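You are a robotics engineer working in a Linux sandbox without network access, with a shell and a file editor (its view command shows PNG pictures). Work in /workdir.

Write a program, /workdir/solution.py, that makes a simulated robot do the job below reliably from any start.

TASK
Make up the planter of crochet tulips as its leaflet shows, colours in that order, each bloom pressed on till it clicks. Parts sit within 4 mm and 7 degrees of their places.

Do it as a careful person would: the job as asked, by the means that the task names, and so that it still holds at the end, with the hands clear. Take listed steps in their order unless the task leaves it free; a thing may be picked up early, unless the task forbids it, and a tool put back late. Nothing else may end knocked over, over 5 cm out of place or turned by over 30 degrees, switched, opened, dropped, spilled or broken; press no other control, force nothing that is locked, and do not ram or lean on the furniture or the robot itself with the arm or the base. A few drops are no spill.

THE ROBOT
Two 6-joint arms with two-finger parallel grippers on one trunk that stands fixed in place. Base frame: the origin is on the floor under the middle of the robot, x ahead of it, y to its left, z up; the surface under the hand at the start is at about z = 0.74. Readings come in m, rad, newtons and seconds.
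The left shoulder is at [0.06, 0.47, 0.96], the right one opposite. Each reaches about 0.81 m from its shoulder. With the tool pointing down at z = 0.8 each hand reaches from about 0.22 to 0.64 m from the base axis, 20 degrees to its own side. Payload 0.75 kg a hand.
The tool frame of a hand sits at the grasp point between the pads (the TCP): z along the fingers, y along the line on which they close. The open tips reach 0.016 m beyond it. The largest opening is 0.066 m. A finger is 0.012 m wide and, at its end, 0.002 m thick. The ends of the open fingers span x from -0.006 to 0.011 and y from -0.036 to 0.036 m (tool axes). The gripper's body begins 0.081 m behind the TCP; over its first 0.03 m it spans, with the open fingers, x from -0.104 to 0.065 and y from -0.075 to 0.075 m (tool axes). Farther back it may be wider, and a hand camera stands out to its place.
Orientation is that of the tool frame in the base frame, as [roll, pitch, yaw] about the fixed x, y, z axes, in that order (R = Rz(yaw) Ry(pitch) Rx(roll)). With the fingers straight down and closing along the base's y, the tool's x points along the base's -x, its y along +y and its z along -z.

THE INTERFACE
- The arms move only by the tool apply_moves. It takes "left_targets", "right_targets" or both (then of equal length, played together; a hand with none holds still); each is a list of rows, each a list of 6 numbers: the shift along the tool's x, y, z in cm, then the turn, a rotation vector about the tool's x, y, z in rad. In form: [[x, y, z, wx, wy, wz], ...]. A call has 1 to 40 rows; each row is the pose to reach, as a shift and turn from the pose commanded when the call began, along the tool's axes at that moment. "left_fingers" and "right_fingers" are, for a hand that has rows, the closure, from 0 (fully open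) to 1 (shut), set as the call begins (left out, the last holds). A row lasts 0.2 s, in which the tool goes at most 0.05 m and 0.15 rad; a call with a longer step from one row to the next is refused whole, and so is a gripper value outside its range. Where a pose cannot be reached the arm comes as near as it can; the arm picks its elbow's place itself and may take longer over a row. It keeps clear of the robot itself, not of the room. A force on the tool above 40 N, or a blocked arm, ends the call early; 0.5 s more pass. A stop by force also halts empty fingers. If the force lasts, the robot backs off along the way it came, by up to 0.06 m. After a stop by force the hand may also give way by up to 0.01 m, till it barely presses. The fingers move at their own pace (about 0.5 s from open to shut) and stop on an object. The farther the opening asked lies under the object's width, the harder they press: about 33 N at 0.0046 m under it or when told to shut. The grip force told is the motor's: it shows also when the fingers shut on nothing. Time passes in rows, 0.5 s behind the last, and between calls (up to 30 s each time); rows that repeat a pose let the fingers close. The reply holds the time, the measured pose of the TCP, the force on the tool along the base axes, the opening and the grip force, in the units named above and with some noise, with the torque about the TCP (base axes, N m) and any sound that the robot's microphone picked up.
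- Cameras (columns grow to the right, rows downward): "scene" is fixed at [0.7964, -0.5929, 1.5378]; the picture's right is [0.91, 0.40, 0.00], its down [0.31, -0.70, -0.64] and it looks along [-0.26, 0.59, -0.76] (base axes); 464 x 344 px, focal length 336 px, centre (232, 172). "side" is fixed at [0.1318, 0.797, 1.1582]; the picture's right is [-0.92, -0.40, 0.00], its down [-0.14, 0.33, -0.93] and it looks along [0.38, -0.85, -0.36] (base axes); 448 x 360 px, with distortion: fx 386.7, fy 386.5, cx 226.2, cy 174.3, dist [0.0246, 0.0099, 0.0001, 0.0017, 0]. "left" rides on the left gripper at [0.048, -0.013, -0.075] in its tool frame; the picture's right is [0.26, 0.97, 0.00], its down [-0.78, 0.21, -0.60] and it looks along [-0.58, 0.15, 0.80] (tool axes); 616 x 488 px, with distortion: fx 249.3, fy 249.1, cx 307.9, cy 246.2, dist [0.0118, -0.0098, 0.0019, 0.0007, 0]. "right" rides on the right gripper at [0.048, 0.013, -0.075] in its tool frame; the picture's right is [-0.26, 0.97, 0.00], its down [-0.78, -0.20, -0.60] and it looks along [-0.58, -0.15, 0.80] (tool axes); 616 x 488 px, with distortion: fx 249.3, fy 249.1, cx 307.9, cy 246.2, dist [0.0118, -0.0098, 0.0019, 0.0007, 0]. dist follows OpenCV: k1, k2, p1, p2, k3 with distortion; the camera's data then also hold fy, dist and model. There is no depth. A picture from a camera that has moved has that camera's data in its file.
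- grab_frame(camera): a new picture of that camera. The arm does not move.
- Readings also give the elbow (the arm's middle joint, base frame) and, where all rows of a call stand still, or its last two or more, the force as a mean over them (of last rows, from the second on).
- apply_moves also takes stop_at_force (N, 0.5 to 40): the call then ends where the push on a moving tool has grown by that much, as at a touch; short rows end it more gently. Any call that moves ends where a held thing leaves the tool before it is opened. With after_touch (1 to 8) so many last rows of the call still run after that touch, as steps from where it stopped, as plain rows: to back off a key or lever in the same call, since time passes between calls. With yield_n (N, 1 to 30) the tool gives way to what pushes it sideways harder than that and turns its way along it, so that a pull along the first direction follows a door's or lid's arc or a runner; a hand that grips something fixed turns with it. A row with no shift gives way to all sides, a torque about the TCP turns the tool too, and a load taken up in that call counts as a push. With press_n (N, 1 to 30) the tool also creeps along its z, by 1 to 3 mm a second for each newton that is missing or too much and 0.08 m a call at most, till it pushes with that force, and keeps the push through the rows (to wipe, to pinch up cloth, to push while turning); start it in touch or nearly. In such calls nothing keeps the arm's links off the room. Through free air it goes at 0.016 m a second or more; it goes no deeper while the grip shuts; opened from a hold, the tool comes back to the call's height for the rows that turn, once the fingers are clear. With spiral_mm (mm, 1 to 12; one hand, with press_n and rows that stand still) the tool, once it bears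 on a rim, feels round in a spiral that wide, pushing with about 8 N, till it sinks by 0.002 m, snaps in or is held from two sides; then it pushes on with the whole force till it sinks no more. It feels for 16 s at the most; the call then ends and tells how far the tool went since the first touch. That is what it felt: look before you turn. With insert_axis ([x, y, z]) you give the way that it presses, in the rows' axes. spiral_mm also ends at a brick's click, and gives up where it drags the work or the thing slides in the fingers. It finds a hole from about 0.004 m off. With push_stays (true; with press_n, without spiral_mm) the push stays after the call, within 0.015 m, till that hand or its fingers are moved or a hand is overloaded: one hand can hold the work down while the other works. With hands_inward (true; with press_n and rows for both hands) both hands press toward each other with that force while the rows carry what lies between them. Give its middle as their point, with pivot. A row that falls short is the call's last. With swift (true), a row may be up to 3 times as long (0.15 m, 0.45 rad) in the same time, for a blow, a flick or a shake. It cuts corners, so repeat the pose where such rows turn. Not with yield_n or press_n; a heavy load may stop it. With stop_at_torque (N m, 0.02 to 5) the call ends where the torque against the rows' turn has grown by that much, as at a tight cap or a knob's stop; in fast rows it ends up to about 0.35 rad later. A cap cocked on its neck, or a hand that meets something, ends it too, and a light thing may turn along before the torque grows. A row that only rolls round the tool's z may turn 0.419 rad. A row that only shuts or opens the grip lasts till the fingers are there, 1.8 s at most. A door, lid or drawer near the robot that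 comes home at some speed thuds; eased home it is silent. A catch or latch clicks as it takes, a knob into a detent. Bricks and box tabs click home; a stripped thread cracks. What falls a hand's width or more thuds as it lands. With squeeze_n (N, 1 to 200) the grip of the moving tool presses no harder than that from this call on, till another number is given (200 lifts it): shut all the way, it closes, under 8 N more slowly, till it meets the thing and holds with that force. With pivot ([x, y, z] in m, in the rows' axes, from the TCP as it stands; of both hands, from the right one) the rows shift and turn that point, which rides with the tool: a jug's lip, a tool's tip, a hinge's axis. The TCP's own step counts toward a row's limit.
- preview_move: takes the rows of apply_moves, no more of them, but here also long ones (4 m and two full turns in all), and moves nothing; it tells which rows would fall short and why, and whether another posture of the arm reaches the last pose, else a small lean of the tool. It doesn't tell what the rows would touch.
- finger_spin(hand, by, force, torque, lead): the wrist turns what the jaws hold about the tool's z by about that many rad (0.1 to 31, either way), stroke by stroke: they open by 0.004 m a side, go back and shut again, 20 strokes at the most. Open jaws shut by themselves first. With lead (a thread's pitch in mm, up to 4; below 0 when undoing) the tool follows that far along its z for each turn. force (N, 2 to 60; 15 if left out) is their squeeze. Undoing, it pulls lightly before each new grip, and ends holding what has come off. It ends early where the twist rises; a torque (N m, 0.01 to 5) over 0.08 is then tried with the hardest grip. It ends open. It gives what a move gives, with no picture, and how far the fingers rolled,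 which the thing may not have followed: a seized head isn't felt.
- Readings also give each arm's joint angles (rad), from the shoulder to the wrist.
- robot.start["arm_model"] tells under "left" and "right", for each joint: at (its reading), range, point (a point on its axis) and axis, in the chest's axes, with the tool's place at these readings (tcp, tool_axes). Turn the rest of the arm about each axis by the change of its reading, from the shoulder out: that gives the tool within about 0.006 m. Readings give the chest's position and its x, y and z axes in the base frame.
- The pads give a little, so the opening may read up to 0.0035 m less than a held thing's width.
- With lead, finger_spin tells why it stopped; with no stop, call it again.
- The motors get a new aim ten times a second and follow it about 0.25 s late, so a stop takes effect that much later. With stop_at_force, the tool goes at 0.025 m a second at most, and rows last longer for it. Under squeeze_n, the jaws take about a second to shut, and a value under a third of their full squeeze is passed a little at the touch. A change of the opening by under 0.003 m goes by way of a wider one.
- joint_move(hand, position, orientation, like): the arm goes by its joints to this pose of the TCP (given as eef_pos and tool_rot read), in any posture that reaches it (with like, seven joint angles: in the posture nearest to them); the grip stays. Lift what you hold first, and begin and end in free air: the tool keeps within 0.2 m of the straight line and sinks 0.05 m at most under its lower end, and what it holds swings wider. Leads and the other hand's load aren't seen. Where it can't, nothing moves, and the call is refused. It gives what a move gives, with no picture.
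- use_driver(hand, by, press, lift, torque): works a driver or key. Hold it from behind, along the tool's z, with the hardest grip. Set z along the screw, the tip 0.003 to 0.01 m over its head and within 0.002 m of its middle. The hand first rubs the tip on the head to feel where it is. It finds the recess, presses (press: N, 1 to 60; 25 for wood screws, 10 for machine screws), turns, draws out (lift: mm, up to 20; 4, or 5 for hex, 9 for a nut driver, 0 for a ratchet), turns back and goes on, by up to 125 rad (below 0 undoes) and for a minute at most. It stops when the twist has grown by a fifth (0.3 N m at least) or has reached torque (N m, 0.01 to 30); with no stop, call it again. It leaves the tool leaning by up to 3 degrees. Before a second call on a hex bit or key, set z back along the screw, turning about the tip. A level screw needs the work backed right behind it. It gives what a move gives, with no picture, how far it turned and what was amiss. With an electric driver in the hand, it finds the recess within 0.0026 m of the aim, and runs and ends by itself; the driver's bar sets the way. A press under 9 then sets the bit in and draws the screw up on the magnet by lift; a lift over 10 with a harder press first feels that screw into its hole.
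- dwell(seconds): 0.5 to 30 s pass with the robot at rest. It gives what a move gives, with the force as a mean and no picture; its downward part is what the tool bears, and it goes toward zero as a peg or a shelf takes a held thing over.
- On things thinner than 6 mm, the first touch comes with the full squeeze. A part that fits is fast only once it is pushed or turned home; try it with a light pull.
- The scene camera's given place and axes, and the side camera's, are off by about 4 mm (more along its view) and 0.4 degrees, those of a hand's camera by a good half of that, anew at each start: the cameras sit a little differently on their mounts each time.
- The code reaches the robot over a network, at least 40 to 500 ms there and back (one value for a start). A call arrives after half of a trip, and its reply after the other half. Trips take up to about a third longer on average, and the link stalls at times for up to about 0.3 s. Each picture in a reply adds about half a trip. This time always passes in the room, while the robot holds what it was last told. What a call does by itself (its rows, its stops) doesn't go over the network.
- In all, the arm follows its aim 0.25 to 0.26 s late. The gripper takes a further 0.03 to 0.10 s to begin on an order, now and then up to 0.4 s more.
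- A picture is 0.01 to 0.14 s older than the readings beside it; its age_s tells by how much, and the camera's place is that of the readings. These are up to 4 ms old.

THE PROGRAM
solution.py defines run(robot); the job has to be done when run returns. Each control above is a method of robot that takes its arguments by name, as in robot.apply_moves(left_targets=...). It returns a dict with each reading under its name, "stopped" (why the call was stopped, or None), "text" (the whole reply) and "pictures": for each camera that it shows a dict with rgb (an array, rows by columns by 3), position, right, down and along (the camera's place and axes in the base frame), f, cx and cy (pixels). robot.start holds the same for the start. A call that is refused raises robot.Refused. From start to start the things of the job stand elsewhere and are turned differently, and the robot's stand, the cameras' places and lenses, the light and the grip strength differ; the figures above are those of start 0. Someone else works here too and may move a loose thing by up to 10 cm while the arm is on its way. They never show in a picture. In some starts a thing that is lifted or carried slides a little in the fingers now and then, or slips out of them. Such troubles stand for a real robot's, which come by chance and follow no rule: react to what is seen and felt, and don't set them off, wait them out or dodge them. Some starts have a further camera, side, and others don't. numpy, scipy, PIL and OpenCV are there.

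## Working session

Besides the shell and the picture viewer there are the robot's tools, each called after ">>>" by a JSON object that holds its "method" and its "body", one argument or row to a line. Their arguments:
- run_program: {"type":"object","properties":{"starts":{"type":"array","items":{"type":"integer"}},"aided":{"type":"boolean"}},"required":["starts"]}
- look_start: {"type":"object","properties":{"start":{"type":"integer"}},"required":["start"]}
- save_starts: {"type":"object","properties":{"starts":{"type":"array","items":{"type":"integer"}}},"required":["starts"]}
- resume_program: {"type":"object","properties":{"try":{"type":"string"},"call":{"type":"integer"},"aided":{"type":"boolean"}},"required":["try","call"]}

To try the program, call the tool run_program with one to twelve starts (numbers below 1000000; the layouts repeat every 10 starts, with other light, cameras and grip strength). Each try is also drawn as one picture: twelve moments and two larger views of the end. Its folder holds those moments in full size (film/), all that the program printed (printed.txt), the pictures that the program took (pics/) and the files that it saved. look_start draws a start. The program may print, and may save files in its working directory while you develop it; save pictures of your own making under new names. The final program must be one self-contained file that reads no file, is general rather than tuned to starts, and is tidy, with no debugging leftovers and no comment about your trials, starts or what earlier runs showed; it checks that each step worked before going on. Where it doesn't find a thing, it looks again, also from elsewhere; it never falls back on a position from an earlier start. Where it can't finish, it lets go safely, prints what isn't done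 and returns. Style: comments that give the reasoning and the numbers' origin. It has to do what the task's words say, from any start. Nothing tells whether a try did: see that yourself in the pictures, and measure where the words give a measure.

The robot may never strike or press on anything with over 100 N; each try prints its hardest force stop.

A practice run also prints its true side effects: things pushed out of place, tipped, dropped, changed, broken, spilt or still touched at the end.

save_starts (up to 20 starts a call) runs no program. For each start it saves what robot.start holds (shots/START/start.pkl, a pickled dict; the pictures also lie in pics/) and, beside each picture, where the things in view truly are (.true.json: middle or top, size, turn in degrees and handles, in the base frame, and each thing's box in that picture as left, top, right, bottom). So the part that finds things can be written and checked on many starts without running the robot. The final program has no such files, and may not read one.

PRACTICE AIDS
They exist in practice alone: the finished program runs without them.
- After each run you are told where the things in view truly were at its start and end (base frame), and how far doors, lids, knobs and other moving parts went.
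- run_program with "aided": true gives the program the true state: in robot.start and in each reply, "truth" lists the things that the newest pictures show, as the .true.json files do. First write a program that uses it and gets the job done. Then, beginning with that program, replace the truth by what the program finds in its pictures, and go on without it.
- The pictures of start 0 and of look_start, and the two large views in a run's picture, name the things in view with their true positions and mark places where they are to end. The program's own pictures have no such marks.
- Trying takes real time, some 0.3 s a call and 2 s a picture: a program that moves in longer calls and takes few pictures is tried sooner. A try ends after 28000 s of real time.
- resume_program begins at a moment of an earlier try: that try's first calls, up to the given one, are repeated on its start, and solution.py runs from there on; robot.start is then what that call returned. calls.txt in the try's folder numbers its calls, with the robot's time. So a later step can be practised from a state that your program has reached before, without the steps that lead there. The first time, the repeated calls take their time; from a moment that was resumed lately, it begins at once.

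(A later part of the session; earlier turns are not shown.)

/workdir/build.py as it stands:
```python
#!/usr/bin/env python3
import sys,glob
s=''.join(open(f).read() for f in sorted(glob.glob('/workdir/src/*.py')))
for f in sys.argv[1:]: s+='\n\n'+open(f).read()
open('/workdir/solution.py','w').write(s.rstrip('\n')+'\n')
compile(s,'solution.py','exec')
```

```bash
cd /workdir && cat /tmp/o1 /tmp/o2 | rev | cut -c1-70 | rev; cat > src/05_about.py <<'EOF'
"""Make up the planter of crochet tulips as its leaflet shows.

1. Both hand cameras tour the table. The pictures calibrate the arms, whose readings are
   some degrees off, and show where the parts stand and which order the leaflet asks for.
2. Since an arm seldom reaches both a part and its hole, the empty planter is first slid
   to where the job is easiest, and parts that are in its way are set aside.
3. Pad, stems, leaves, blooms and toadstool go in, in the leaflet's order. While one hand
   holds a part over its place, the other one's camera measures both from the side.
4. Each part is measured again after it is let go and after each later step, and is put
   right if need be. One that has been moved or dropped is searched for and picked up.
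"""
EOF
cat dev/h.py | head -70; cat dev/few.py
```

```text
# ---- dev harness ----
import pickle,time,types,glob,os
np.set_printoptions(precision=1,suppress=True,linewidth=170)
DEV=types.SimpleNamespace(calls=0,views=[],truth=[],start=None,t=0,log=open('log.txt','w'),bench=None)
_call=Link.call
def _logged(self,name,**k):
    DEV.calls+=1
    r=_call(self,name,**k)
    if r.get('truth'): DEV.truth=r['truth']
    DEV.t=r.get('time_s',DEV.t); DEV.last=r
    odd=[l for l in r['text'].splitlines() if l.startswith('heard')]+([r['stopped']] if r['stopped'] else [])
    if odd: log('  !',name,odd)
    return r
Link.call=_logged
def log(*a): print(f'[{DEV.calls} {DEV.t:.0f}s]',*a,file=DEV.log,flush=True)
_look=Arm.look
def _looked(self):
    v=_look(self); v.n=len(DEV.views); v.fits=[]
    DEV.views.append(dict(side=v.arm.side,q=v.q,opening=v.opening,oq=v.other[1:],lens=v.lens,distortion=v.distortion,focal=v.focal,pose=P2(v.pose),call=DEV.calls,truth=DEV.truth,fits=v.fits)); return v
Arm.look=_looked
def P2(p): return None if p is None else (np.array(p.p),np.array(p.R))
def dump_views():
    pickle.dump(dict(start=DEV.start,state=state(DEV.bench),views=DEV.views),open('views.pkl','wb'))
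SHAPES=dict(PLANTER=PLANTER,PAD=PAD,EYELETS=EYELETS,RACK=RACK,STEM=STEM,LEAVES=LEAVES,TOADSTOOL=TOADSTOOL,**BLOOMS)
def shname(s): return next((k for k,x in SHAPES.items() if x is s),'?')
_fit=fit_widely; _fit1=fit
def fit(*a):
    DEV.nfit=getattr(DEV,'nfit',0)+1; _fit1(*a)
def fit_widely(guesses,views,reach=8*MM):
    before=[g.pose for g in guesses]; DEV.nfit=0; _fit(guesses,views,reach)
    if len(views)<=8 and not getattr(DEV,'quiet',0):
        rec=[(shname(g.shape),P2(g.pose),P2(b),g.spread,P2(g.frame),[(r.kind.name,P2(r.pose),r in g.rivals) for r in g.screens]) for g,b in zip(guesses,before)]
        for v in views: v.fits.append(rec)
        log('  fit'+('*%d'%DEV.nfit)*(DEV.nfit>1),[v.n for v in views],*[f"{shname(g.shape)} a{g.agreement:.2f} s{g.shown/MM:.0f} d{(g.pose.p-b.p)/MM} r{rotvec_of(g.pose.R@b.R.T)/DEG} q{g.doubt(np.zeros(3))/MM:.1f}" for g,b in zip(guesses,before)])
_find=Slices.find
def _quiet_find(self,*a):
    DEV.quiet=1; r=_find(self,*a); DEV.quiet=0; log('  find',a[0].name,len(self.views),[(round(g.agreement,2),(g.pose.p/MM).round().tolist(),round(g.pose.R[2,2],2)) for g in r]); return r
Slices.find=_quiet_find
def state(b):
    return dict(calls=DEV.calls,arms=[dict({k:getattr(a,k,None) for k in('trim','aim','aim_known','grey','finger_pixels')},errors=a.chain.errors,anchor=P2(a.chain.anchor),grip=P2(a.grip),held=b.parts.index(a.held) if a.held else None) for a in b.arms],
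        parts=[(P2(p.pose),p.fitted,p.lost) for p in b.parts],seen=b.clutter.seen_through.astype(np.uint8),extra=b.dev_state() if hasattr(b,'dev_state') else None)
def checkpoint(b,tag=''):
    pickle.dump(dict(start=DEV.start,state=state(b)),open(f'ck{DEV.calls}.pkl','wb')); log('CHECKPOINT',DEV.calls,tag)
def restore(b,s):
    for a,d in zip(b.arms,s['arms']):
        for k in('trim','aim','aim_known','grey','finger_pixels'): setattr(a,k,d[k])
        a.chain.errors=d['errors']; a.chain.anchor=Pose(*d['anchor']); a.grip=d['grip'] and Pose(*d['grip']); a.held=None if d['held'] is None else b.parts[d['held']]
    for p,(pose,f,*l) in zip(b.parts,s['parts']): p.pose=pose and Pose(*pose); p.fitted=f; p.lost=l[0] if l else False
    b.clutter.seen_through=s['seen'].astype(int)[-len(b.clutter.cells):]
def begin(robot,cls,ck=None):
    if ck:
        d=pickle.load(open(glob.glob('/workdir/runs/'+ck)[0],'rb')); DEV.start=d['start']; b=cls(types.SimpleNamespace(start=d['start'])); b.link.robot=robot; restore(b,d['state']); DEV.calls=d['state']['calls']
        if d['state']['extra'] is not None: b.dev_restore(d['state']['extra'])
        b.link.call('dwell',seconds=0.5)
    else:
        DEV.start={k:v for k,v in robot.start.items() if k!='truth'}; b=cls(robot)
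    DEV.bench=b; return b
def tr(*names):
    for t in DEV.truth:
        if any(n in t['name'] for n in names): log('   truth',t['name'],t['centre'],'yaw',t['yaw'],'tilt',t['tilt'],t['foot_top_z'])
def tn(part):
    p=part.pose.place(part.kind.shape.corners).mean(0); key={'planter':'planter','pad':'pad'}.get(part.kind.name,part.kind.name.split()[-1])
    T=[t for t in DEV.truth if key in t['name']]
    if T: t=min(T,key=lambda t:length(np.array(t['centre'])-p)); log('   truth',t['name'],t['centre'],'yaw',t['yaw'],'tilt',t['tilt'],t['foot_top_z'])
MOST_TROUBLES=6
bash: rev: command not found
bash: rev: command not found
```

```bash
cd /workdir && cat /tmp/o1 /tmp/o2 | awk '{print substr($0,1,3), substr($0,length($0)-70)}'; ./build.py dev/h.py dev/j.py dev/few.py; head -14 solution.py
```

```text
1 s 19,89) (24,89) (19,74) to:R0.0 (21,91) (19,89) (24,89) (19,74) DONE 68s
2 s 25,74) (25,89) (20,89) to:L0.2 (26,86) (25,74) (25,89) (20,89) DONE 69s
3 s 9,74) (24,89) (19,89) to:L0.7 (21,99) (19,74) (24,89) (19,89) DONE 130s
4 s ) (20,104) (19,104) to:L0.7 (21,89) (19,89) (20,104) (19,104) DONE 140s
5 s 20,74) (25,74) (20,89) to:R0.2 (21,95) (20,74) (25,74) (20,89) DONE 51s
6 s 0,59) (20,90) (20,74) to:L0.3 (21,105) (20,59) (20,90) (20,74) DONE 73s
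7 s 20,89) (25,89) (19,89) to:L0.4 (21,98) (20,89) (25,89) (19,89) DONE 92s
8 s ,89) (24,89) (20,90) to:L1.3 (21,105) (19,89) (24,89) (20,90) DONE 177s
9 s 0,89) (24,89) (19,89) to:L0.6 (26,97) (20,89) (24,89) (19,89) DONE 156s
"""Make up the planter of crochet tulips as its leaflet shows.

1. Both hand cameras tour the table. The pictures calibrate the arms, whose readings are
   some degrees off, and show where the parts stand and which order the leaflet asks for.
2. Since an arm seldom reaches both a part and its hole, the empty planter is first slid
   to where the job is easiest, and parts that are in its way are set aside.
3. Pad, stems, leaves, blooms and toadstool go in, in the leaflet's order. While one hand
   holds a part over its place, the other one's camera measures both from the side.
4. Each part is measured again after it is let go and after each later step, and is put
   right if need be. One that has been moved or dropped is searched for and picked up.
"""
import contextlib
import itertools
from dataclasses import dataclass, field, replace
```

>>> {"method": "run_program", "body": {
  "starts": [129,141,142,143,144,145,146,147,148,150],
  "aided": true
}}

```text
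start 129: the program ran to its end; ended at 2515 s after 1134 calls; force stops 0; side effects: none; picture: runs/056_start129/film.png
truly, at the start (base frame, m): clay planter middle [0.565, 0.077, 0.763], turned -91.0 degrees; soil pad middle [0.454, 0.103, 0.766], turned -93.0 degrees; tulip stem middle [0.485, 0.309, 0.814], turned -88.0 degrees; leaf pair middle [0.489, 0.397, 0.776], turned -10.0 degrees; tulip stem middle [0.524, 0.309, 0.814], turned -88.0 degrees; leaf pair middle [0.587, 0.378, 0.776], turned 84.0 degrees; tulip stem middle [0.57, 0.31, 0.814], turned -88.0 degrees; leaf pair middle [0.736, 0.338, 0.776], turned 22.0 degrees; tulip stem middle [0.608, 0.313, 0.814], turned -88.0 degrees; leaf pair middle [0.404, 0.498, 0.776], turned 170.0 degrees; tulip stem middle [0.652, 0.312, 0.814], turned -88.0 degrees; leaf pair middle [0.671, 0.44, 0.776], turned -90.0 degrees; crochet toadstool middle [0.673, 0.166, 0.769], turned -114.0 degrees; tulip bloom middle [0.63, -0.302, 0.76], turned -135.0 degrees; tulip bloom middle [0.391, -0.168, 0.76], turned 75.0 degrees; tulip bloom middle [0.647, -0.024, 0.76], turned 13.0 degrees
truly, at the end (base frame, m): clay planter middle [0.345, 0.063, 0.763], turned -105.0 degrees; soil pad middle [0.346, 0.063, 0.774], turned -105.0 degrees; tulip stem middle [0.333, -0.009, 0.843], turned 120.0 degrees; leaf pair middle [0.36, 0.086, 0.836], turned 77.0 degrees; tulip stem middle [0.332, 0.041, 0.832], turned 114.0 degrees; leaf pair middle [0.357, 0.137, 0.836], turned -104.0 degrees; tulip stem middle [0.36, 0.085, 0.831], turned 90.0 degrees; leaf pair middle [0.333, 0.041, 0.836], turned 76.0 degrees; tulip stem middle [0.355, 0.137, 0.843], turned 91.0 degrees; leaf pair middle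 [0.384, 0.181, 0.836], turned 76.0 degrees; tulip stem middle [0.385, 0.182, 0.822], turned 158.0 degrees; leaf pair middle [0.333, -0.01, 0.836], turned -105.0 degrees; crochet toadstool middle [0.673, 0.166, 0.769], turned -114.0 degrees; tulip bloom middle [0.405, -0.252, 0.76], turned 12.0 degrees; tulip bloom middle [0.391, -0.168, 0.76], turned 75.0 degrees; tulip bloom middle [0.647, -0.024, 0.76], turned 13.0 degrees
The leaflet shows, from the left: red, yellow, purple, white, pink
Trouble: the place for the red bloom is not where it was.
Trouble: the place for the red bloom is not where it was.
Trouble: the place for the red bloom is not where it was.
Trouble: the place for the red bloom is not where it was.
Trouble: the place for the red bloom is not where it was.
Trouble: the place for the red bloom is not where it was.
Trouble: the place for the red bloom is not where it was.
Giving up: too much went wrong

start 141: the program ran to its end; ended at 1886 s after 944 calls; force stops 0; side effects: none; picture: runs/056_start141/film.png
truly, at the start (base frame, m): clay planter middle [0.601, 0.064, 0.763], turned 85.0 degrees; soil pad middle [0.485, 0.097, 0.766], turned -96.0 degrees; tulip stem middle [0.51, 0.31, 0.814], turned -90.0 degrees; leaf pair middle [0.288, 0.41, 0.776], turned -72.0 degrees; tulip stem middle [0.549, 0.309, 0.814], turned -90.0 degrees; leaf pair middle [0.451, 0.423, 0.776], turned -60.0 degrees; tulip stem middle [0.595, 0.307, 0.814], turned -90.0 degrees; leaf pair middle [0.39, 0.31, 0.776], turned 175.0 degrees; tulip stem middle [0.633, 0.308, 0.814], turned -90.0 degrees; leaf pair middle [0.744, 0.375, 0.776], turned -23.0 degrees; tulip stem middle [0.677, 0.305, 0.814], turned -90.0 degrees; leaf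 pair middle [0.615, 0.446, 0.776], turned -19.0 degrees; crochet toadstool middle [0.385, 0.078, 0.769], turned 136.0 degrees; tulip bloom middle [0.642, -0.243, 0.76], turned -20.0 degrees; tulip bloom middle [0.406, -0.049, 0.76], turned 102.0 degrees; tulip bloom middle [0.444, -0.116, 0.76], turned -36.0 degrees
truly, at the end (base frame, m): clay planter middle [0.505, 0.099, 0.763], turned 100.0 degrees; soil pad middle [0.504, 0.101, 0.774], turned -79.0 degrees; tulip stem middle [0.526, 0.029, 0.843], turned -137.0 degrees; leaf pair middle [0.482, 0.173, 0.836], turned 101.0 degrees; tulip stem middle [0.501, 0.075, 0.831], turned 144.0 degrees; leaf pair middle [0.507, 0.127, 0.836], turned 101.0 degrees; tulip stem middle [0.507, 0.126, 0.831], turned 149.0 degrees; leaf pair middle [0.526, 0.029, 0.836], turned -79.0 degrees; tulip stem middle [0.482, 0.173, 0.843], turned 132.0 degrees; leaf pair middle [0.501, 0.074, 0.836], turned 101.0 degrees; tulip stem middle [0.489, 0.225, 0.821], turned -168.0 degrees; leaf pair middle [0.489, 0.224, 0.836], turned -80.0 degrees; crochet toadstool middle [0.52, -0.023, 0.809], turned 177.0 degrees; tulip bloom middle [0.489, 0.225, 0.897], turned -146.0 degrees; tulip bloom middle [0.482, 0.173, 0.919], turned 14.0 degrees; tulip bloom middle [0.507, 0.126, 0.907], turned 34.0 degrees
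The leaflet shows, from the left: red, yellow, purple, white, pink
Trouble: the pad is not where it was.
END done=17/17

start 142: the program ran to its end; ended at 1961 s after 1030 calls; force stops 0; side effects: none; picture: runs/056_start142/film.png
truly, at the start (base frame, m): clay planter middle [0.444, 0.168, 0.763], turned 176.0 degrees; soil pad middle [0.441, -0.073, 0.766], turned 21.0 degrees; tulip stem middle [0.45, 0.268, 0.814], turned -87.0 degrees; leaf pair middle [0.233, 0.22, 0.776], turned -113.0 degrees; tulip stem middle [0.489, 0.269, 0.814], turned -87.0 degrees; leaf pair middle [0.614, 0.403, 0.776], turned -87.0 degrees; tulip stem middle [0.535, 0.269, 0.814], turned -87.0 degrees; leaf pair middle [0.663, 0.153, 0.776], turned -31.0 degrees; tulip stem middle [0.573, 0.273, 0.814], turned -87.0 degrees; leaf pair middle [0.483, 0.363, 0.776], turned 136.0 degrees; tulip stem middle [0.617, 0.272, 0.814], turned -87.0 degrees; leaf pair middle [0.764, 0.476, 0.776], turned 132.0 degrees; crochet toadstool middle [0.712, 0.357, 0.769], turned 106.0 degrees; tulip bloom middle [0.592, 0.06, 0.76], turned 83.0 degrees; tulip bloom middle [0.677, -0.156, 0.76], turned -151.0 degrees; tulip bloom middle [0.576, -0.259, 0.76], turned 87.0 degrees
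truly, at the end (base frame, m): clay planter middle [0.406, 0.082, 0.763], turned -168.0 degrees; soil pad middle [0.408, 0.081, 0.774], turned 12.0 degrees; tulip stem middle [0.532, 0.1, 0.821], turned 164.0 degrees; leaf pair middle [0.337, 0.058, 0.836], turned 11.0 degrees; tulip stem middle [0.48, 0.105, 0.843], turned -102.0 degrees; leaf pair middle [0.434, 0.079, 0.836], turned -168.0 degrees; tulip stem middle [0.434, 0.079, 0.831], turned -96.0 degrees; leaf pair middle [0.382, 0.084, 0.836], turned 13.0 degrees; tulip stem middle [0.382, 0.084, 0.831], turned -104.0 degrees; leaf pair middle [0.532, 0.1, 0.836], turned 12.0 degrees; tulip stem middle [0.336, 0.058, 0.843], turned -93.0 degrees; leaf pair middle [0.48, 0.105, 0.836], turned 12.0 degrees; crochet toadstool middle [0.284, 0.063, 0.809], turned 146.0 degrees; tulip bloom middle [0.532, 0.1, 0.897], turned -177.0 degrees; tulip bloom middle [0.48, 0.105, 0.919], turned -79.0 degrees; tulip bloom middle [0.434, 0.079, 0.907], turned 41.0 degrees
The leaflet shows, from the left: red, yellow, purple, white, pink
END done=17/17

start 143: the program ran to its end; ended at 2465 s after 1036 calls; force stops 0; side effects: none; picture: runs/056_start143/film.png
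truly, at the start (base frame, m): clay planter middle [0.614, 0.125, 0.763], turned -92.0 degrees; soil pad middle [0.444, 0.073, 0.766], turned 88.0 degrees; tulip stem middle [0.442, 0.348, 0.814], turned -96.0 degrees; leaf pair middle [0.43, 0.582, 0.776], turned -70.0 degrees; tulip stem middle [0.481, 0.343, 0.814], turned -96.0 degrees; leaf pair middle [0.449, 0.494, 0.776], turned -157.0 degrees; tulip stem middle [0.527, 0.337, 0.814], turned -96.0 degrees; leaf pair middle [0.782, 0.479, 0.776], turned 158.0 degrees; tulip stem middle [0.565, 0.334, 0.814], turned -96.0 degrees; leaf pair middle [0.713, 0.41, 0.776], turned 2.0 degrees; tulip stem middle [0.608, 0.327, 0.814], turned -96.0 degrees; leaf pair middle [0.555, 0.427, 0.776], turned -130.0 degrees; crochet toadstool middle [0.517, 0.222, 0.769], turned -120.0 degrees; tulip bloom middle [0.282, 0.041, 0.76], turned 172.0 degrees; tulip bloom middle [0.726, -0.18, 0.76], turned 17.0 degrees; tulip bloom middle [0.49, -0.265, 0.76], turned 145.0 degrees
truly, at the end (base frame, m): clay planter middle [0.436, 0.044, 0.763], turned -105.0 degrees; soil pad middle [0.436, 0.042, 0.774], turned 75.0 degrees; tulip stem middle [0.424, -0.032, 0.843], turned 140.0 degrees; leaf pair middle [0.424, -0.033, 0.836], turned 74.0 degrees; tulip stem middle [0.422, 0.02, 0.831], turned 119.0 degrees; leaf pair middle [0.476, 0.16, 0.836], turned 75.0 degrees; tulip stem middle [0.45, 0.064, 0.831], turned 123.0 degrees; leaf pair middle [0.422, 0.021, 0.836], turned 75.0 degrees; tulip stem middle [0.477, 0.16, 0.821], turned 140.0 degrees; leaf pair middle [0.449, 0.117, 0.836], turned 75.0 degrees; tulip stem middle [0.448, 0.117, 0.843], turned -120.0 degrees; leaf pair middle [0.451, 0.063, 0.836],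 turned -105.0 degrees; crochet toadstool middle [0.395, -0.077, 0.809], turned -150.0 degrees; tulip bloom middle [0.477, 0.16, 0.897], turned -162.0 degrees; tulip bloom middle [0.448, 0.117, 0.919], turned 12.0 degrees; tulip bloom middle [0.45, 0.064, 0.907], turned -130.0 degrees
The leaflet shows, from the left: red, yellow, purple, white, pink
Trouble: the hand missed the leaf pair.
Trouble: the hand missed the leaf pair.
END done=17/17

start 144: the program ran to its end; ended at 2683 s after 1103 calls; force stops 0; side effects: none; picture: runs/056_start144/film.png
truly, at the start (base frame, m): clay planter middle [0.573, 0.125, 0.763], turned -84.0 degrees; soil pad middle [0.354, 0.069, 0.766], turned -96.0 degrees; tulip stem middle [0.52, 0.367, 0.814], turned -85.0 degrees; leaf pair middle [0.354, 0.431, 0.776], turned 179.0 degrees; tulip stem middle [0.559, 0.369, 0.814], turned -85.0 degrees; leaf pair middle [0.625, 0.471, 0.776], turned 77.0 degrees; tulip stem middle [0.605, 0.372, 0.814], turned -85.0 degrees; leaf pair middle [0.438, 0.557, 0.776], turned -121.0 degrees; tulip stem middle [0.643, 0.376, 0.814], turned -85.0 degrees; leaf pair middle [0.685, 0.569, 0.776], turned -90.0 degrees; tulip stem middle [0.687, 0.377, 0.814], turned -85.0 degrees; leaf pair middle [0.675, 0.281, 0.776], turned 137.0 degrees; crochet toadstool middle [0.423, 0.267, 0.769], turned 83.0 degrees; tulip bloom middle [0.678, 0.067, 0.76], turned -35.0 degrees; tulip bloom middle [0.478, 0.072, 0.76], turned 116.0 degrees; tulip bloom middle [0.449, -0.131, 0.76], turned -20.0 degrees
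truly, at the end (base frame, m): clay planter middle [0.347, 0.122, 0.763], turned -84.0 degrees; soil pad middle [0.347, 0.121, 0.774], turned 97.0 degrees; tulip stem middle [0.363, 0.047, 0.843], turned 99.0 degrees; leaf pair middle [0.341, 0.246, 0.836], turned 96.0 degrees; tulip stem middle [0.341, 0.095, 0.831], turned 83.0 degrees; leaf pair middle [0.363, 0.047, 0.836], turned 96.0 degrees; tulip stem middle [0.352, 0.146, 0.831], turned 89.0 degrees; leaf pair middle [0.352, 0.146, 0.836], turned -86.0 degrees; tulip stem middle [0.33, 0.195, 0.843], turned 72.0 degrees; leaf pair middle [0.331, 0.195, 0.836], turned -84.0 degrees; tulip stem middle [0.34, 0.246, 0.821], turned 154.0 degrees; leaf pair middle [0.342, 0.095, 0.836], turned 94.0 degrees; crochet toadstool middle [0.353, -0.005, 0.809], turned 100.0 degrees; tulip bloom middle [0.34, 0.246, 0.897], turned -147.0 degrees; tulip bloom middle [0.33, 0.195, 0.919], turned -177.0 degrees; tulip bloom middle [0.352, 0.146, 0.907], turned 45.0 degrees
The leaflet shows, from the left: red, yellow, purple, white, pink
The pink bloom has left its place.
Trouble: the pink bloom is not where it was.
Trouble: something keeps the hand from the leaf pair.
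Trouble: the pink bloom did not go in.
END done=17/17

start 145: the program ran to its end; ended at 1870 s after 972 calls; force stops 0; side effects: none; picture: runs/056_start145/film.png
truly, at the start (base frame, m): clay planter middle [0.59, -0.024, 0.763], turned 88.0 degrees; soil pad middle [0.339, -0.002, 0.766], turned 9.0 degrees; tulip stem middle [0.478, 0.177, 0.814], turned -90.0 degrees; leaf pair middle [0.345, 0.363, 0.776], turned -59.0 degrees; tulip stem middle [0.517, 0.176, 0.814], turned -90.0 degrees; leaf pair middle [0.304, 0.205, 0.776], turned -84.0 degrees; tulip stem middle [0.563, 0.174, 0.814], turned -90.0 degrees; leaf pair middle [0.734, 0.218, 0.776], turned 3.0 degrees; tulip stem middle [0.601, 0.176, 0.814], turned -90.0 degrees; leaf pair middle [0.547, 0.349, 0.776], turned 93.0 degrees; tulip stem middle [0.645, 0.173, 0.814], turned -90.0 degrees; leaf pair middle [0.676, 0.345, 0.776], turned 12.0 degrees; crochet toadstool middle [0.438, 0.11, 0.769], turned 42.0 degrees; tulip bloom middle [0.301, -0.261, 0.76], turned 16.0 degrees; tulip bloom middle [0.329, -0.117, 0.76], turned 115.0 degrees; tulip bloom middle [0.441, -0.404, 0.76], turned 166.0 degrees
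truly, at the end (base frame, m): clay planter middle [0.525, -0.028, 0.763], turned 72.0 degrees; soil pad middle [0.526, -0.028, 0.774], turned 72.0 degrees; tulip stem middle [0.511, -0.102, 0.843], turned -124.0 degrees; leaf pair middle [0.542, -0.007, 0.836], turned -107.0 degrees; tulip stem middle [0.511, -0.049, 0.831], turned -137.0 degrees; leaf pair middle [0.572, 0.089, 0.836], turned 72.0 degrees; tulip stem middle [0.541, -0.007, 0.831], turned -123.0 degrees; leaf pair middle [0.511, -0.05, 0.836], turned 72.0 degrees; tulip stem middle [0.572, 0.089, 0.821], turned -158.0 degrees; leaf pair middle [0.51, -0.102, 0.836], turned 72.0 degrees; tulip stem middle [0.542, 0.046, 0.843], turned -61.0 degrees; leaf pair middle [0.542, 0.046, 0.836], turned 72.0 degrees; crochet toadstool middle [0.48, -0.145, 0.809], turned 121.0 degrees; tulip bloom middle [0.572, 0.089, 0.897], turned -72.0 degrees; tulip bloom middle [0.542, 0.046, 0.919], turned 177.0 degrees; tulip bloom middle [0.541, -0.007, 0.907], turned -107.0 degrees
The leaflet shows, from the left: red, yellow, purple, white, pink
Trouble: the hand missed the leaf pair.
END done=17/17

start 146: the program ran to its end; ended at 1598 s after 827 calls; force stops 0; side effects: none; picture: runs/056_start146/film.png
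truly, at the start (base frame, m): clay planter middle [0.615, -0.139, 0.763], turned -83.0 degrees; soil pad middle [0.486, -0.126, 0.766], turned -97.0 degrees; tulip stem middle [0.489, 0.164, 0.814], turned -87.0 degrees; leaf pair middle [0.47, 0.248, 0.776], turned 45.0 degrees; tulip stem middle [0.528, 0.164, 0.814], turned -87.0 degrees; leaf pair middle [0.354, 0.034, 0.776], turned 88.0 degrees; tulip stem middle [0.574, 0.165, 0.814], turned -87.0 degrees; leaf pair middle [0.337, 0.167, 0.776], turned -29.0 degrees; tulip stem middle [0.612, 0.168, 0.814], turned -87.0 degrees; leaf pair middle [0.511, 0.362, 0.776], turned 134.0 degrees; tulip stem middle [0.655, 0.168, 0.814], turned -87.0 degrees; leaf pair middle [0.728, 0.273, 0.776], turned 161.0 degrees; crochet toadstool middle [0.582, 0.278, 0.769], turned -56.0 degrees; tulip bloom middle [0.344, -0.325, 0.76], turned -48.0 degrees; tulip bloom middle [0.278, -0.172, 0.76], turned -99.0 degrees; tulip bloom middle [0.306, -0.059, 0.76], turned 17.0 degrees
truly, at the end (base frame, m): clay planter middle [0.545, -0.03, 0.763], turned -128.0 degrees; soil pad middle [0.546, -0.031, 0.774], turned -128.0 degrees; tulip stem middle [0.506, -0.096, 0.843], turned -157.0 degrees; leaf pair middle [0.586, 0.033, 0.836], turned 52.0 degrees; tulip stem middle [0.567, -0.016, 0.831], turned -163.0 degrees; leaf pair middle [0.568, -0.016, 0.836], turned 52.0 degrees; tulip stem middle [0.628, 0.063, 0.821], turned -126.0 degrees; leaf pair middle [0.629, 0.062, 0.836], turned -127.0 degrees; tulip stem middle [0.524, -0.046, 0.831], turned -173.0 degrees; leaf pair middle [0.507, -0.096, 0.836], turned -128.0 degrees; tulip stem middle [0.585, 0.033, 0.843], turned -101.0 degrees; leaf pair middle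 [0.524, -0.047, 0.836], turned -127.0 degrees; crochet toadstool middle [0.463, -0.126, 0.809], turned -4.0 degrees; tulip bloom middle [0.628, 0.063, 0.897], turned -99.0 degrees; tulip bloom middle [0.585, 0.033, 0.919], turned 146.0 degrees; tulip bloom middle [0.567, -0.016, 0.907], turned -92.0 degrees
The leaflet shows, from the left: red, yellow, purple, white, pink
END done=17/17

start 147: the program ran to its end; ended at 2691 s after 1145 calls; force stops 0; side effects: none; picture: runs/056_start147/film.png
truly, at the start (base frame, m): clay planter middle [0.566, -0.049, 0.763], turned -90.0 degrees; soil pad middle [0.37, -0.101, 0.766], turned 90.0 degrees; tulip stem middle [0.484, 0.203, 0.814], turned -95.0 degrees; leaf pair middle [0.315, 0.316, 0.776], turned 87.0 degrees; tulip stem middle [0.523, 0.198, 0.814], turned -95.0 degrees; leaf pair middle [0.417, 0.376, 0.776], turned -30.0 degrees; tulip stem middle [0.569, 0.193, 0.814], turned -95.0 degrees; leaf pair middle [0.758, 0.277, 0.776], turned 51.0 degrees; tulip stem middle [0.607, 0.192, 0.814], turned -95.0 degrees; leaf pair middle [0.209, 0.154, 0.776], turned -130.0 degrees; tulip stem middle [0.65, 0.185, 0.814], turned -95.0 degrees; leaf pair middle [0.641, 0.388, 0.776], turned -10.0 degrees; crochet toadstool middle [0.557, 0.272, 0.769], turned 133.0 degrees; tulip bloom middle [0.488, -0.346, 0.76], turned -44.0 degrees; tulip bloom middle [0.443, -0.244, 0.76], turned -79.0 degrees; tulip bloom middle [0.639, -0.07, 0.76], turned 5.0 degrees
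truly, at the end (base frame, m): clay planter middle [0.392, -0.007, 0.763], turned -120.0 degrees; soil pad middle [0.392, -0.006, 0.774], turned 60.0 degrees; tulip stem middle [0.362, -0.075, 0.843], turned -152.0 degrees; leaf pair middle [0.373, -0.024, 0.836], turned 62.0 degrees; tulip stem middle [0.373, -0.024, 0.831], turned 150.0 degrees; leaf pair middle [0.461, 0.098, 0.836], turned 60.0 degrees; tulip stem middle [0.411, 0.012, 0.831], turned 146.0 degrees; leaf pair middle [0.411, 0.012, 0.836], turned 61.0 degrees; tulip stem middle [0.461, 0.099, 0.821], turned 139.0 degrees; leaf pair middle [0.423, 0.063, 0.836], turned 62.0 degrees; tulip stem middle [0.422, 0.063, 0.843], turned -106.0 degrees; leaf pair middle [0.362, -0.075, 0.836], turned -119.0 degrees; crochet toadstool middle [0.323, -0.111, 0.809], turned 87.0 degrees; tulip bloom middle [0.461, 0.099, 0.897], turned -95.0 degrees; tulip bloom middle [0.422, 0.063, 0.919], turned 158.0 degrees; tulip bloom middle [0.411, 0.012, 0.907], turned 48.0 degrees
The leaflet shows, from the left: red, yellow, purple, white, pink
Trouble: the hand missed the leaf pair.
The red bloom has left its place.
Trouble: the red bloom is not where it was.
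END done=17/17

start 148: the program ran to its end; ended at 1880 s after 887 calls; force stops 0; side effects: none; picture: runs/056_start148/film.png
truly, at the start (base frame, m): clay planter middle [0.552, -0.06, 0.763], turned 96.0 degrees; soil pad middle [0.445, 0.05, 0.766], turned -90.0 degrees; tulip stem middle [0.471, 0.261, 0.814], turned -94.0 degrees; leaf pair middle [0.522, 0.429, 0.776], turned 74.0 degrees; tulip stem middle [0.51, 0.258, 0.814], turned -94.0 degrees; leaf pair middle [0.532, 0.152, 0.776], turned 177.0 degrees; tulip stem middle [0.556, 0.253, 0.814], turned -94.0 degrees; leaf pair middle [0.292, 0.219, 0.776], turned 61.0 degrees; tulip stem middle [0.594, 0.252, 0.814], turned -94.0 degrees; leaf pair middle [0.623, 0.383, 0.776], turned -104.0 degrees; tulip stem middle [0.637, 0.246, 0.814], turned -94.0 degrees; leaf pair middle [0.382, 0.434, 0.776], turned 154.0 degrees; crochet toadstool middle [0.676, 0.141, 0.769], turned -6.0 degrees; tulip bloom middle [0.674, -0.175, 0.76], turned 35.0 degrees; tulip bloom middle [0.384, -0.167, 0.76], turned -82.0 degrees; tulip bloom middle [0.674, 0.052, 0.76], turned -55.0 degrees
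truly, at the end (base frame, m): clay planter middle [0.365, 0.033, 0.763], turned 65.0 degrees; soil pad middle [0.365, 0.034, 0.774], turned -114.0 degrees; tulip stem middle [0.342, -0.038, 0.843], turned 113.0 degrees; leaf pair middle [0.342, -0.037, 0.836], turned 65.0 degrees; tulip stem middle [0.347, 0.014, 0.831], turned 108.0 degrees; leaf pair middle [0.383, 0.054, 0.836], turned -114.0 degrees; tulip stem middle [0.382, 0.053, 0.831], turned 111.0 degrees; leaf pair middle [0.348, 0.015, 0.836], turned -115.0 degrees; tulip stem middle [0.424, 0.145, 0.821], turned 140.0 degrees; leaf pair middle [0.389, 0.106, 0.836], turned -110.0 degrees; tulip stem middle [0.388, 0.105, 0.843], turned -30.0 degrees; leaf pair middle [0.423, 0.145, 0.836], turned 66.0 degrees; crochet toadstool middle [0.307, -0.077, 0.809], turned 30.0 degrees; tulip bloom middle [0.424, 0.145, 0.897], turned 70.0 degrees; tulip bloom middle [0.388, 0.105, 0.919], turned -163.0 degrees; tulip bloom middle [0.382, 0.053, 0.907], turned -31.0 degrees
The leaflet shows, from the left: red, yellow, purple, white, pink
END done=17/17

start 150: the program ran to its end; ended at 2535 s after 1190 calls; force stops 0; side effects: none; picture: runs/056_start150/film.png
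truly, at the start (base frame, m): clay planter middle [0.561, -0.029, 0.763], turned -94.0 degrees; soil pad middle [0.449, -0.032, 0.766], turned -95.0 degrees; tulip stem middle [0.484, 0.173, 0.814], turned -87.0 degrees; leaf pair middle [0.385, 0.372, 0.776], turned 102.0 degrees; tulip stem middle [0.524, 0.174, 0.814], turned -87.0 degrees; leaf pair middle [0.629, 0.311, 0.776], turned 122.0 degrees; tulip stem middle [0.57, 0.175, 0.814], turned -87.0 degrees; leaf pair middle [0.752, 0.285, 0.776], turned -144.0 degrees; tulip stem middle [0.608, 0.178, 0.814], turned -87.0 degrees; leaf pair middle [0.435, 0.265, 0.776], turned -83.0 degrees; tulip stem middle [0.651, 0.177, 0.814], turned -87.0 degrees; leaf pair middle [0.543, 0.359, 0.776], turned -13.0 degrees; crochet toadstool middle [0.364, 0.159, 0.769], turned 75.0 degrees; tulip bloom middle [0.646, -0.225, 0.76], turned 17.0 degrees; tulip bloom middle [0.481, -0.249, 0.76], turned 111.0 degrees; tulip bloom middle [0.545, -0.308, 0.76], turned 111.0 degrees
truly, at the end (base frame, m): clay planter middle [0.449, -0.029, 0.763], turned -111.0 degrees; soil pad middle [0.45, -0.028, 0.774], turned -110.0 degrees; tulip stem middle [0.431, -0.101, 0.844], turned 174.0 degrees; leaf pair middle [0.431, -0.102, 0.836], turned -111.0 degrees; tulip stem middle [0.433, -0.049, 0.831], turned -127.0 degrees; leaf pair middle [0.467, -0.007, 0.836], turned 68.0 degrees; tulip stem middle [0.466, -0.008, 0.831], turned 175.0 degrees; leaf pair middle [0.434, -0.049, 0.836], turned -110.0 degrees; tulip stem middle [0.501, 0.086, 0.821], turned -111.0 degrees; leaf pair middle [0.469, 0.045, 0.836], turned -110.0 degrees; tulip stem middle [0.468, 0.045, 0.843], turned -95.0 degrees; leaf pair middle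 [0.501, 0.085, 0.836], turned 69.0 degrees; crochet toadstool middle [0.399, -0.143, 0.809], turned 146.0 degrees; tulip bloom middle [0.501, 0.086, 0.897], turned 74.0 degrees; tulip bloom middle [0.468, 0.045, 0.919], turned 48.0 degrees; tulip bloom middle [0.466, -0.008, 0.907], turned -178.0 degrees
The leaflet shows, from the left: red, yellow, purple, white, pink
The yellow bloom has left its place.
Trouble: the yellow bloom is not where it was.
Trouble: the leaf pair did not go in.
Trouble: the leaf pair did not go in.
Trouble: the leaf pair did not go in.
END done=17/17
```

```bash
cd /workdir; n=$(grep -n "place for the red" runs/056_start129/log.txt | head -1 | cut -d: -f1); sed -n "$((n-16)),$((n+22))p" runs/056_start129/log.txt | cut -c1-260
```

```text
[803 1694s]   fit [212, 213, 214, 215, 216, 217] LEAVES a0.89 s684 d[-1.  -0.7 -1.1] r[ 0.2 -0.1 -0.5] q0.3 PAD a0.78 s725 d[ 0.2  0.5 -0.8] r[-0.   0.1 -0.4] q0.3
[803 1694s]   CHECK 6 leaf pair 0.2 True [-2.1 -1.   0.6] [ 0.3 -0.1  1.1] truth [0.384, 0.181, 0.836] d[ 0.5 -1.2 -0.4] yaw76.0 tilt0 z[0.8, 0.872]
[803 1694s]   fit [212, 213, 214, 215, 216, 217] LEAVES a0.89 s710 d[-1.  -0.7  0.5] r[ 0.7 -0.2  0.3] q0.3 PAD a0.77 s724 d[-0.  -0.  -0.8] r[-0.  0.  0.] q0.3
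[803 1694s]   CHECK 7 leaf pair 0.2 True [-1.  -0.7  0.5] [ 0.7 -0.3  1.5] truth [0.357, 0.137, 0.836] d[ 0.8 -1.  -0.3] yaw-104.0 tilt0 z[0.8, 0.872]
[803 1694s]   fit [212, 213, 214, 215, 216, 217] LEAVES a0.88 s697 d[-0.1  0.3 -0.1] r[ 0.2 -0.3 -0.1] q0.3 PAD a0.78 s728 d[-0.   0.  -0.7] r[-0.   0.1 -0. ] q0.3
[803 1694s]   CHECK 8 leaf pair 0.3 True [-0.1  0.3  0.2] [ 0.3 -0.3  1.4] truth [0.36, 0.086, 0.836] d[ 0.2 -0.8 -0.1] yaw77.0 tilt0 z[0.8, 0.872]
[803 1694s]   fit [212, 213, 214, 215, 216, 217] LEAVES a0.90 s842 d[ 1.1 -0.1  0.5] r[ 0.1 -0.   0.8] q0.3 PAD a0.79 s734 d[-0.1 -0.2 -0.7] r[-0.   0.1 -0. ] q0.3
[803 1694s]   CHECK 9 leaf pair 0.2 True [1.3 0.1 0.4] [ 0.2 -0.1  1.4] truth [0.333, 0.041, 0.836] d[ 0.1 -1.2 -0.4] yaw76.0 tilt0 z[0.8, 0.872]
[803 1694s]   fit [212, 213, 214, 215, 216, 217] LEAVES a0.86 s826 d[-0.9  1.2  0.1] r[-0.4 -0.1  0.4] q0.3 PAD a0.75 s701 d[ 0.1  0.2 -0.7] r[-0.   0.1 -0. ] q0.3
[803 1694s]   CHECK 10 leaf pair 0.2 True [-0.9  1.   0.7] [-0.4 -0.2 -0. ] truth [0.333, -0.01, 0.836] d[-0.4 -1.2 -0.7] yaw-105.0 tilt0 z[0.8, 0.872]
[803 1694s] CHECKPOINT 803 
[803 1694s] MOVE red bloom right 0.6 from [ 63.1 -30. ] slot 11 [38.4 18.4] h60 t52 at [ 0.  0. 24.]
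[806 1703s]   fit [218] red a0.85 s140 d[-0.  -0.1 -0.2] r[ 0.  -0.1 -0.5] q1.2
[816 1726s]   fit*21 [220, 221] red a0.82 s153 d[ 0.3  0.6 -0.3] r[-0.2  0.2  0.1] q0.5 STEM a0.12 s13 d[-0.1  0.   0. ] r[ 0.  -0.9  0. ] q1.7 PAD a0.70 s44 d[ 0.2 -0.2  0. ] r[-0.   0.   0.3] q1.1
[818 1735s]   fit*21 [220, 221, 222] red a0.79 s187 d[-0.   0.5 -0.3] r[-0.1 -0.1  0. ] q0.4 STEM a0.12 s17 d[-0.1  0.   0. ] r[-0.  -0.8  0. ] q1.7 PAD a0.75 s68 d[-0.4  0.2 -0.3] r[-0.   0.   0.4] q0.7
[820 1740s]   fit*21 [220, 221, 222, 223] red a0.80 s259 d[-0.3  0.4 -0.7] r[-0.1 -0.   0.1] q0.4 STEM a0.10 s17 d[-0.1 -0.   0. ] r[ 0.5 -1.1  0. ] q1.7 PAD a0.71 s65 d[-0.6  0.2 -0.2] r[-0.   0.   0.3] q0.7
[820 1740s] PRINT Trouble: the place for the red bloom is not where it was.
[853 1814s]   find planter 15 [(np.float64(0.59), [346.0, 63.0, 739.0], np.float64(1.0))]
[853 1814s] CHECKPOINT 853 
[853 1814s] MOVE red bloom right 0.4 from [38.7 18.5] slot 11 [38.3 18.3] h59 t52 at [ 0.4 -0.9 22.5]
[857 1829s]   fit*21 [239, 240] red a0.82 s156 d[-0.   0.1 -0.1] r[ 0.1 -0.1 -0. ] q0.6 STEM a0.12 s12 d[-0.  0.  0.] r[-0.2 -0.3 -0. ] q1.7 PAD a0.00 s0 d[0. 0. 0.] r[0. 0. 0.] q1.2
[859 1837s]   fit*21 [239, 240, 241] red a0.78 s225 d[-0.5  0.4 -0.9] r[ 0.5 -0.2 -0. ] q0.4 STEM a0.10 s12 d[-0.  0.  0.] r[-0.3 -0.2 -0. ] q1.7 PAD a0.00 s0 d[0. 0. 0.] r[0. 0. 0.] q1.2
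[861 1846s]   fit*21 [239, 240, 241, 242] red a0.74 s291 d[-0.6  1.  -1.6] r[ 0.7 -0.2 -0. ] q0.4 STEM a0.07 s12 d[-0.  0.  0.] r[-0.2 -0.1 -0. ] q1.7 PAD a0.53 s30 d[ 0.   0.1 -0.3] r[ 0.  -0.   0.1] q1.1
[861 1846s] PRINT Trouble: the place for the red bloom is not where it was.
[894 1920s]   find planter 15 []
[925 1980s]   find planter 15 []
[950 2034s]   find planter 12 [(np.float64(0.6), [346.0, 63.0, 739.0], np.float64(1.0))]
[950 2034s] CHECKPOINT 950 
[950 2034s] MOVE red bloom right 0.4 from [37.9 18.5] slot 11 [38.3 18.4] h59 t52 at [ 0.4 -0.9 22.5]
[954 2048s]   fit*21 [285, 286] red a0.80 s149 d[-0.4 -0.3  0.1] r[-0.1  0.2  0. ] q0.6 STEM a0.12 s12 d[-0.1  0.1  0. ] r[-0.3 -0.5  0. ] q1.7 PAD a0.00 s0 d[0. 0. 0.] r[0. 0. 0.] q1.2
[956 2056s]   fit*21 [285, 286, 287] red a0.78 s184 d[-0.8 -0.5 -1.2] r[-0.1  0.1  0. ] q0.4 STEM a0.11 s14 d[-0.1  0.1  0. ] r[-0.5 -0.3  0. ] q1.7 PAD a0.69 s22 d[-0.4  0.3 -0.3] r[-0.   0.   0.2] q1.0
[958 2061s]   fit*21 [285, 286, 287, 288] red a0.80 s241 d[-0.9 -0.3 -1.7] r[0.1 0.  0. ] q0.4 STEM a0.09 s14 d[-0.1  0.   0. ] r[ 0.5 -1.1  0. ] q1.7 PAD a0.86 s88 d[-0.5  0.1 -0.5] r[-0.   0.   0.2] q0.9
[958 2061s] PRINT Trouble: the place for the red bloom is not where it was.
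[991 2134s]   find planter 15 [(np.float64(0.57), [346.0, 63.0, 739.0], np.float64(1.0))]
[991 2134s] CHECKPOINT 991 
[991 2134s] MOVE red bloom right 0.4 from [38.4 18.4] slot 11 [38.3 18.4] h59 t52 at [ 0.4 -0.9 22.5]
[995 2148s]   fit*21 [304, 305] red a0.84 s150 d[-0.6 -0.5  0. ] r[ 0. -0. -0.] q0.6 STEM a0.38 s56 d[-0. -0.  0.] r[ 0.5 -1.  -0. ] q1.7 PAD a0.72 s99 d[ 0.8 -0.2  0.3] r[-0.   0.   0.5] q0.9
[997 2156s]   fit*21 [304, 305, 306] red a0.83 s231 d[-0.4 -0.6 -0.9] r[0.3 0.  0. ] q0.4 STEM a0.32 s59 d[-0. -0.  0.] r[ 0.4 -1.  -0. ] q1.7 PAD a0.70 s96 d[ 0.8 -0.2  0.2] r[-0.   0.   0.5] q0.9
[999 2165s]   fit*21 [304, 305, 306, 307] red a0.75 s280 d[ 0.2 -0.3 -1.6] r[ 0.7 -0.2  0. ] q0.4 STEM a0.25 s57 d[0.  0.1 0. ] r[ 0.5 -0.9  0. ] q1.7 PAD a0.73 s136 d[ 0.8  0.1 -0.1] r[-0.  -0.   0.4] q0.8
```

```bash
cd /workdir && cat sv.py | head -40; ./sv.py 056_start129 4 400 220f 221f 222f 223f 220l 221l 222l 223l 2>&1 | tail -3
```

```text
#!/usr/bin/env python3
# sv.py RUN cols px idx...   (idx: N = whole picture, Nf = crop on last fit, Nl = labels, N.k f = k-th fit)
exec(open('/workdir/lib.py').read())
link,V,st=load(sys.argv[1].strip('-')); cols,px=int(sys.argv[2]),int(sys.argv[3]); ims=[]; labs=[]; toks=[]
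for a in sys.argv[4:]:
    suf=a.lstrip('0123456789:.-'); core=a[:len(a)-len(suf)]
    toks+=[(str(i),suf) for i in range(len(V))[slice(*[int(x) if x else None for x in core.split(':')])]] if ':' in core else [(core,suf)]
for core,suf in toks:
    i,k=(core.split('.')+['-1'])[:2]; v=V[int(i)]
    if suf and v.fits and 'w' not in suf:
        G=guesses(v.fits[int(k)],'b' in suf); half=None
        if 'z' in suf: im=crop(v,G,px,c=G[0].pose.p,half=.035,lab='l' in suf)
        else: im=crop(v,G,px,lab='l' in suf)
    else:
        im=labim(v.labels)[::-1,::-1] if 'l' in suf else (255*(bgr(v)/255.)**.75).astype(np.uint8)
        im=cv2.resize(np.ascontiguousarray(im),(px,px*488//616),interpolation=cv2.INTER_AREA)
    ims.append(im); labs.append(f'{int(i)%len(V)}{v.arm.side[0]} c{v.call}')
mont(ims,cols,labels=labs)
```

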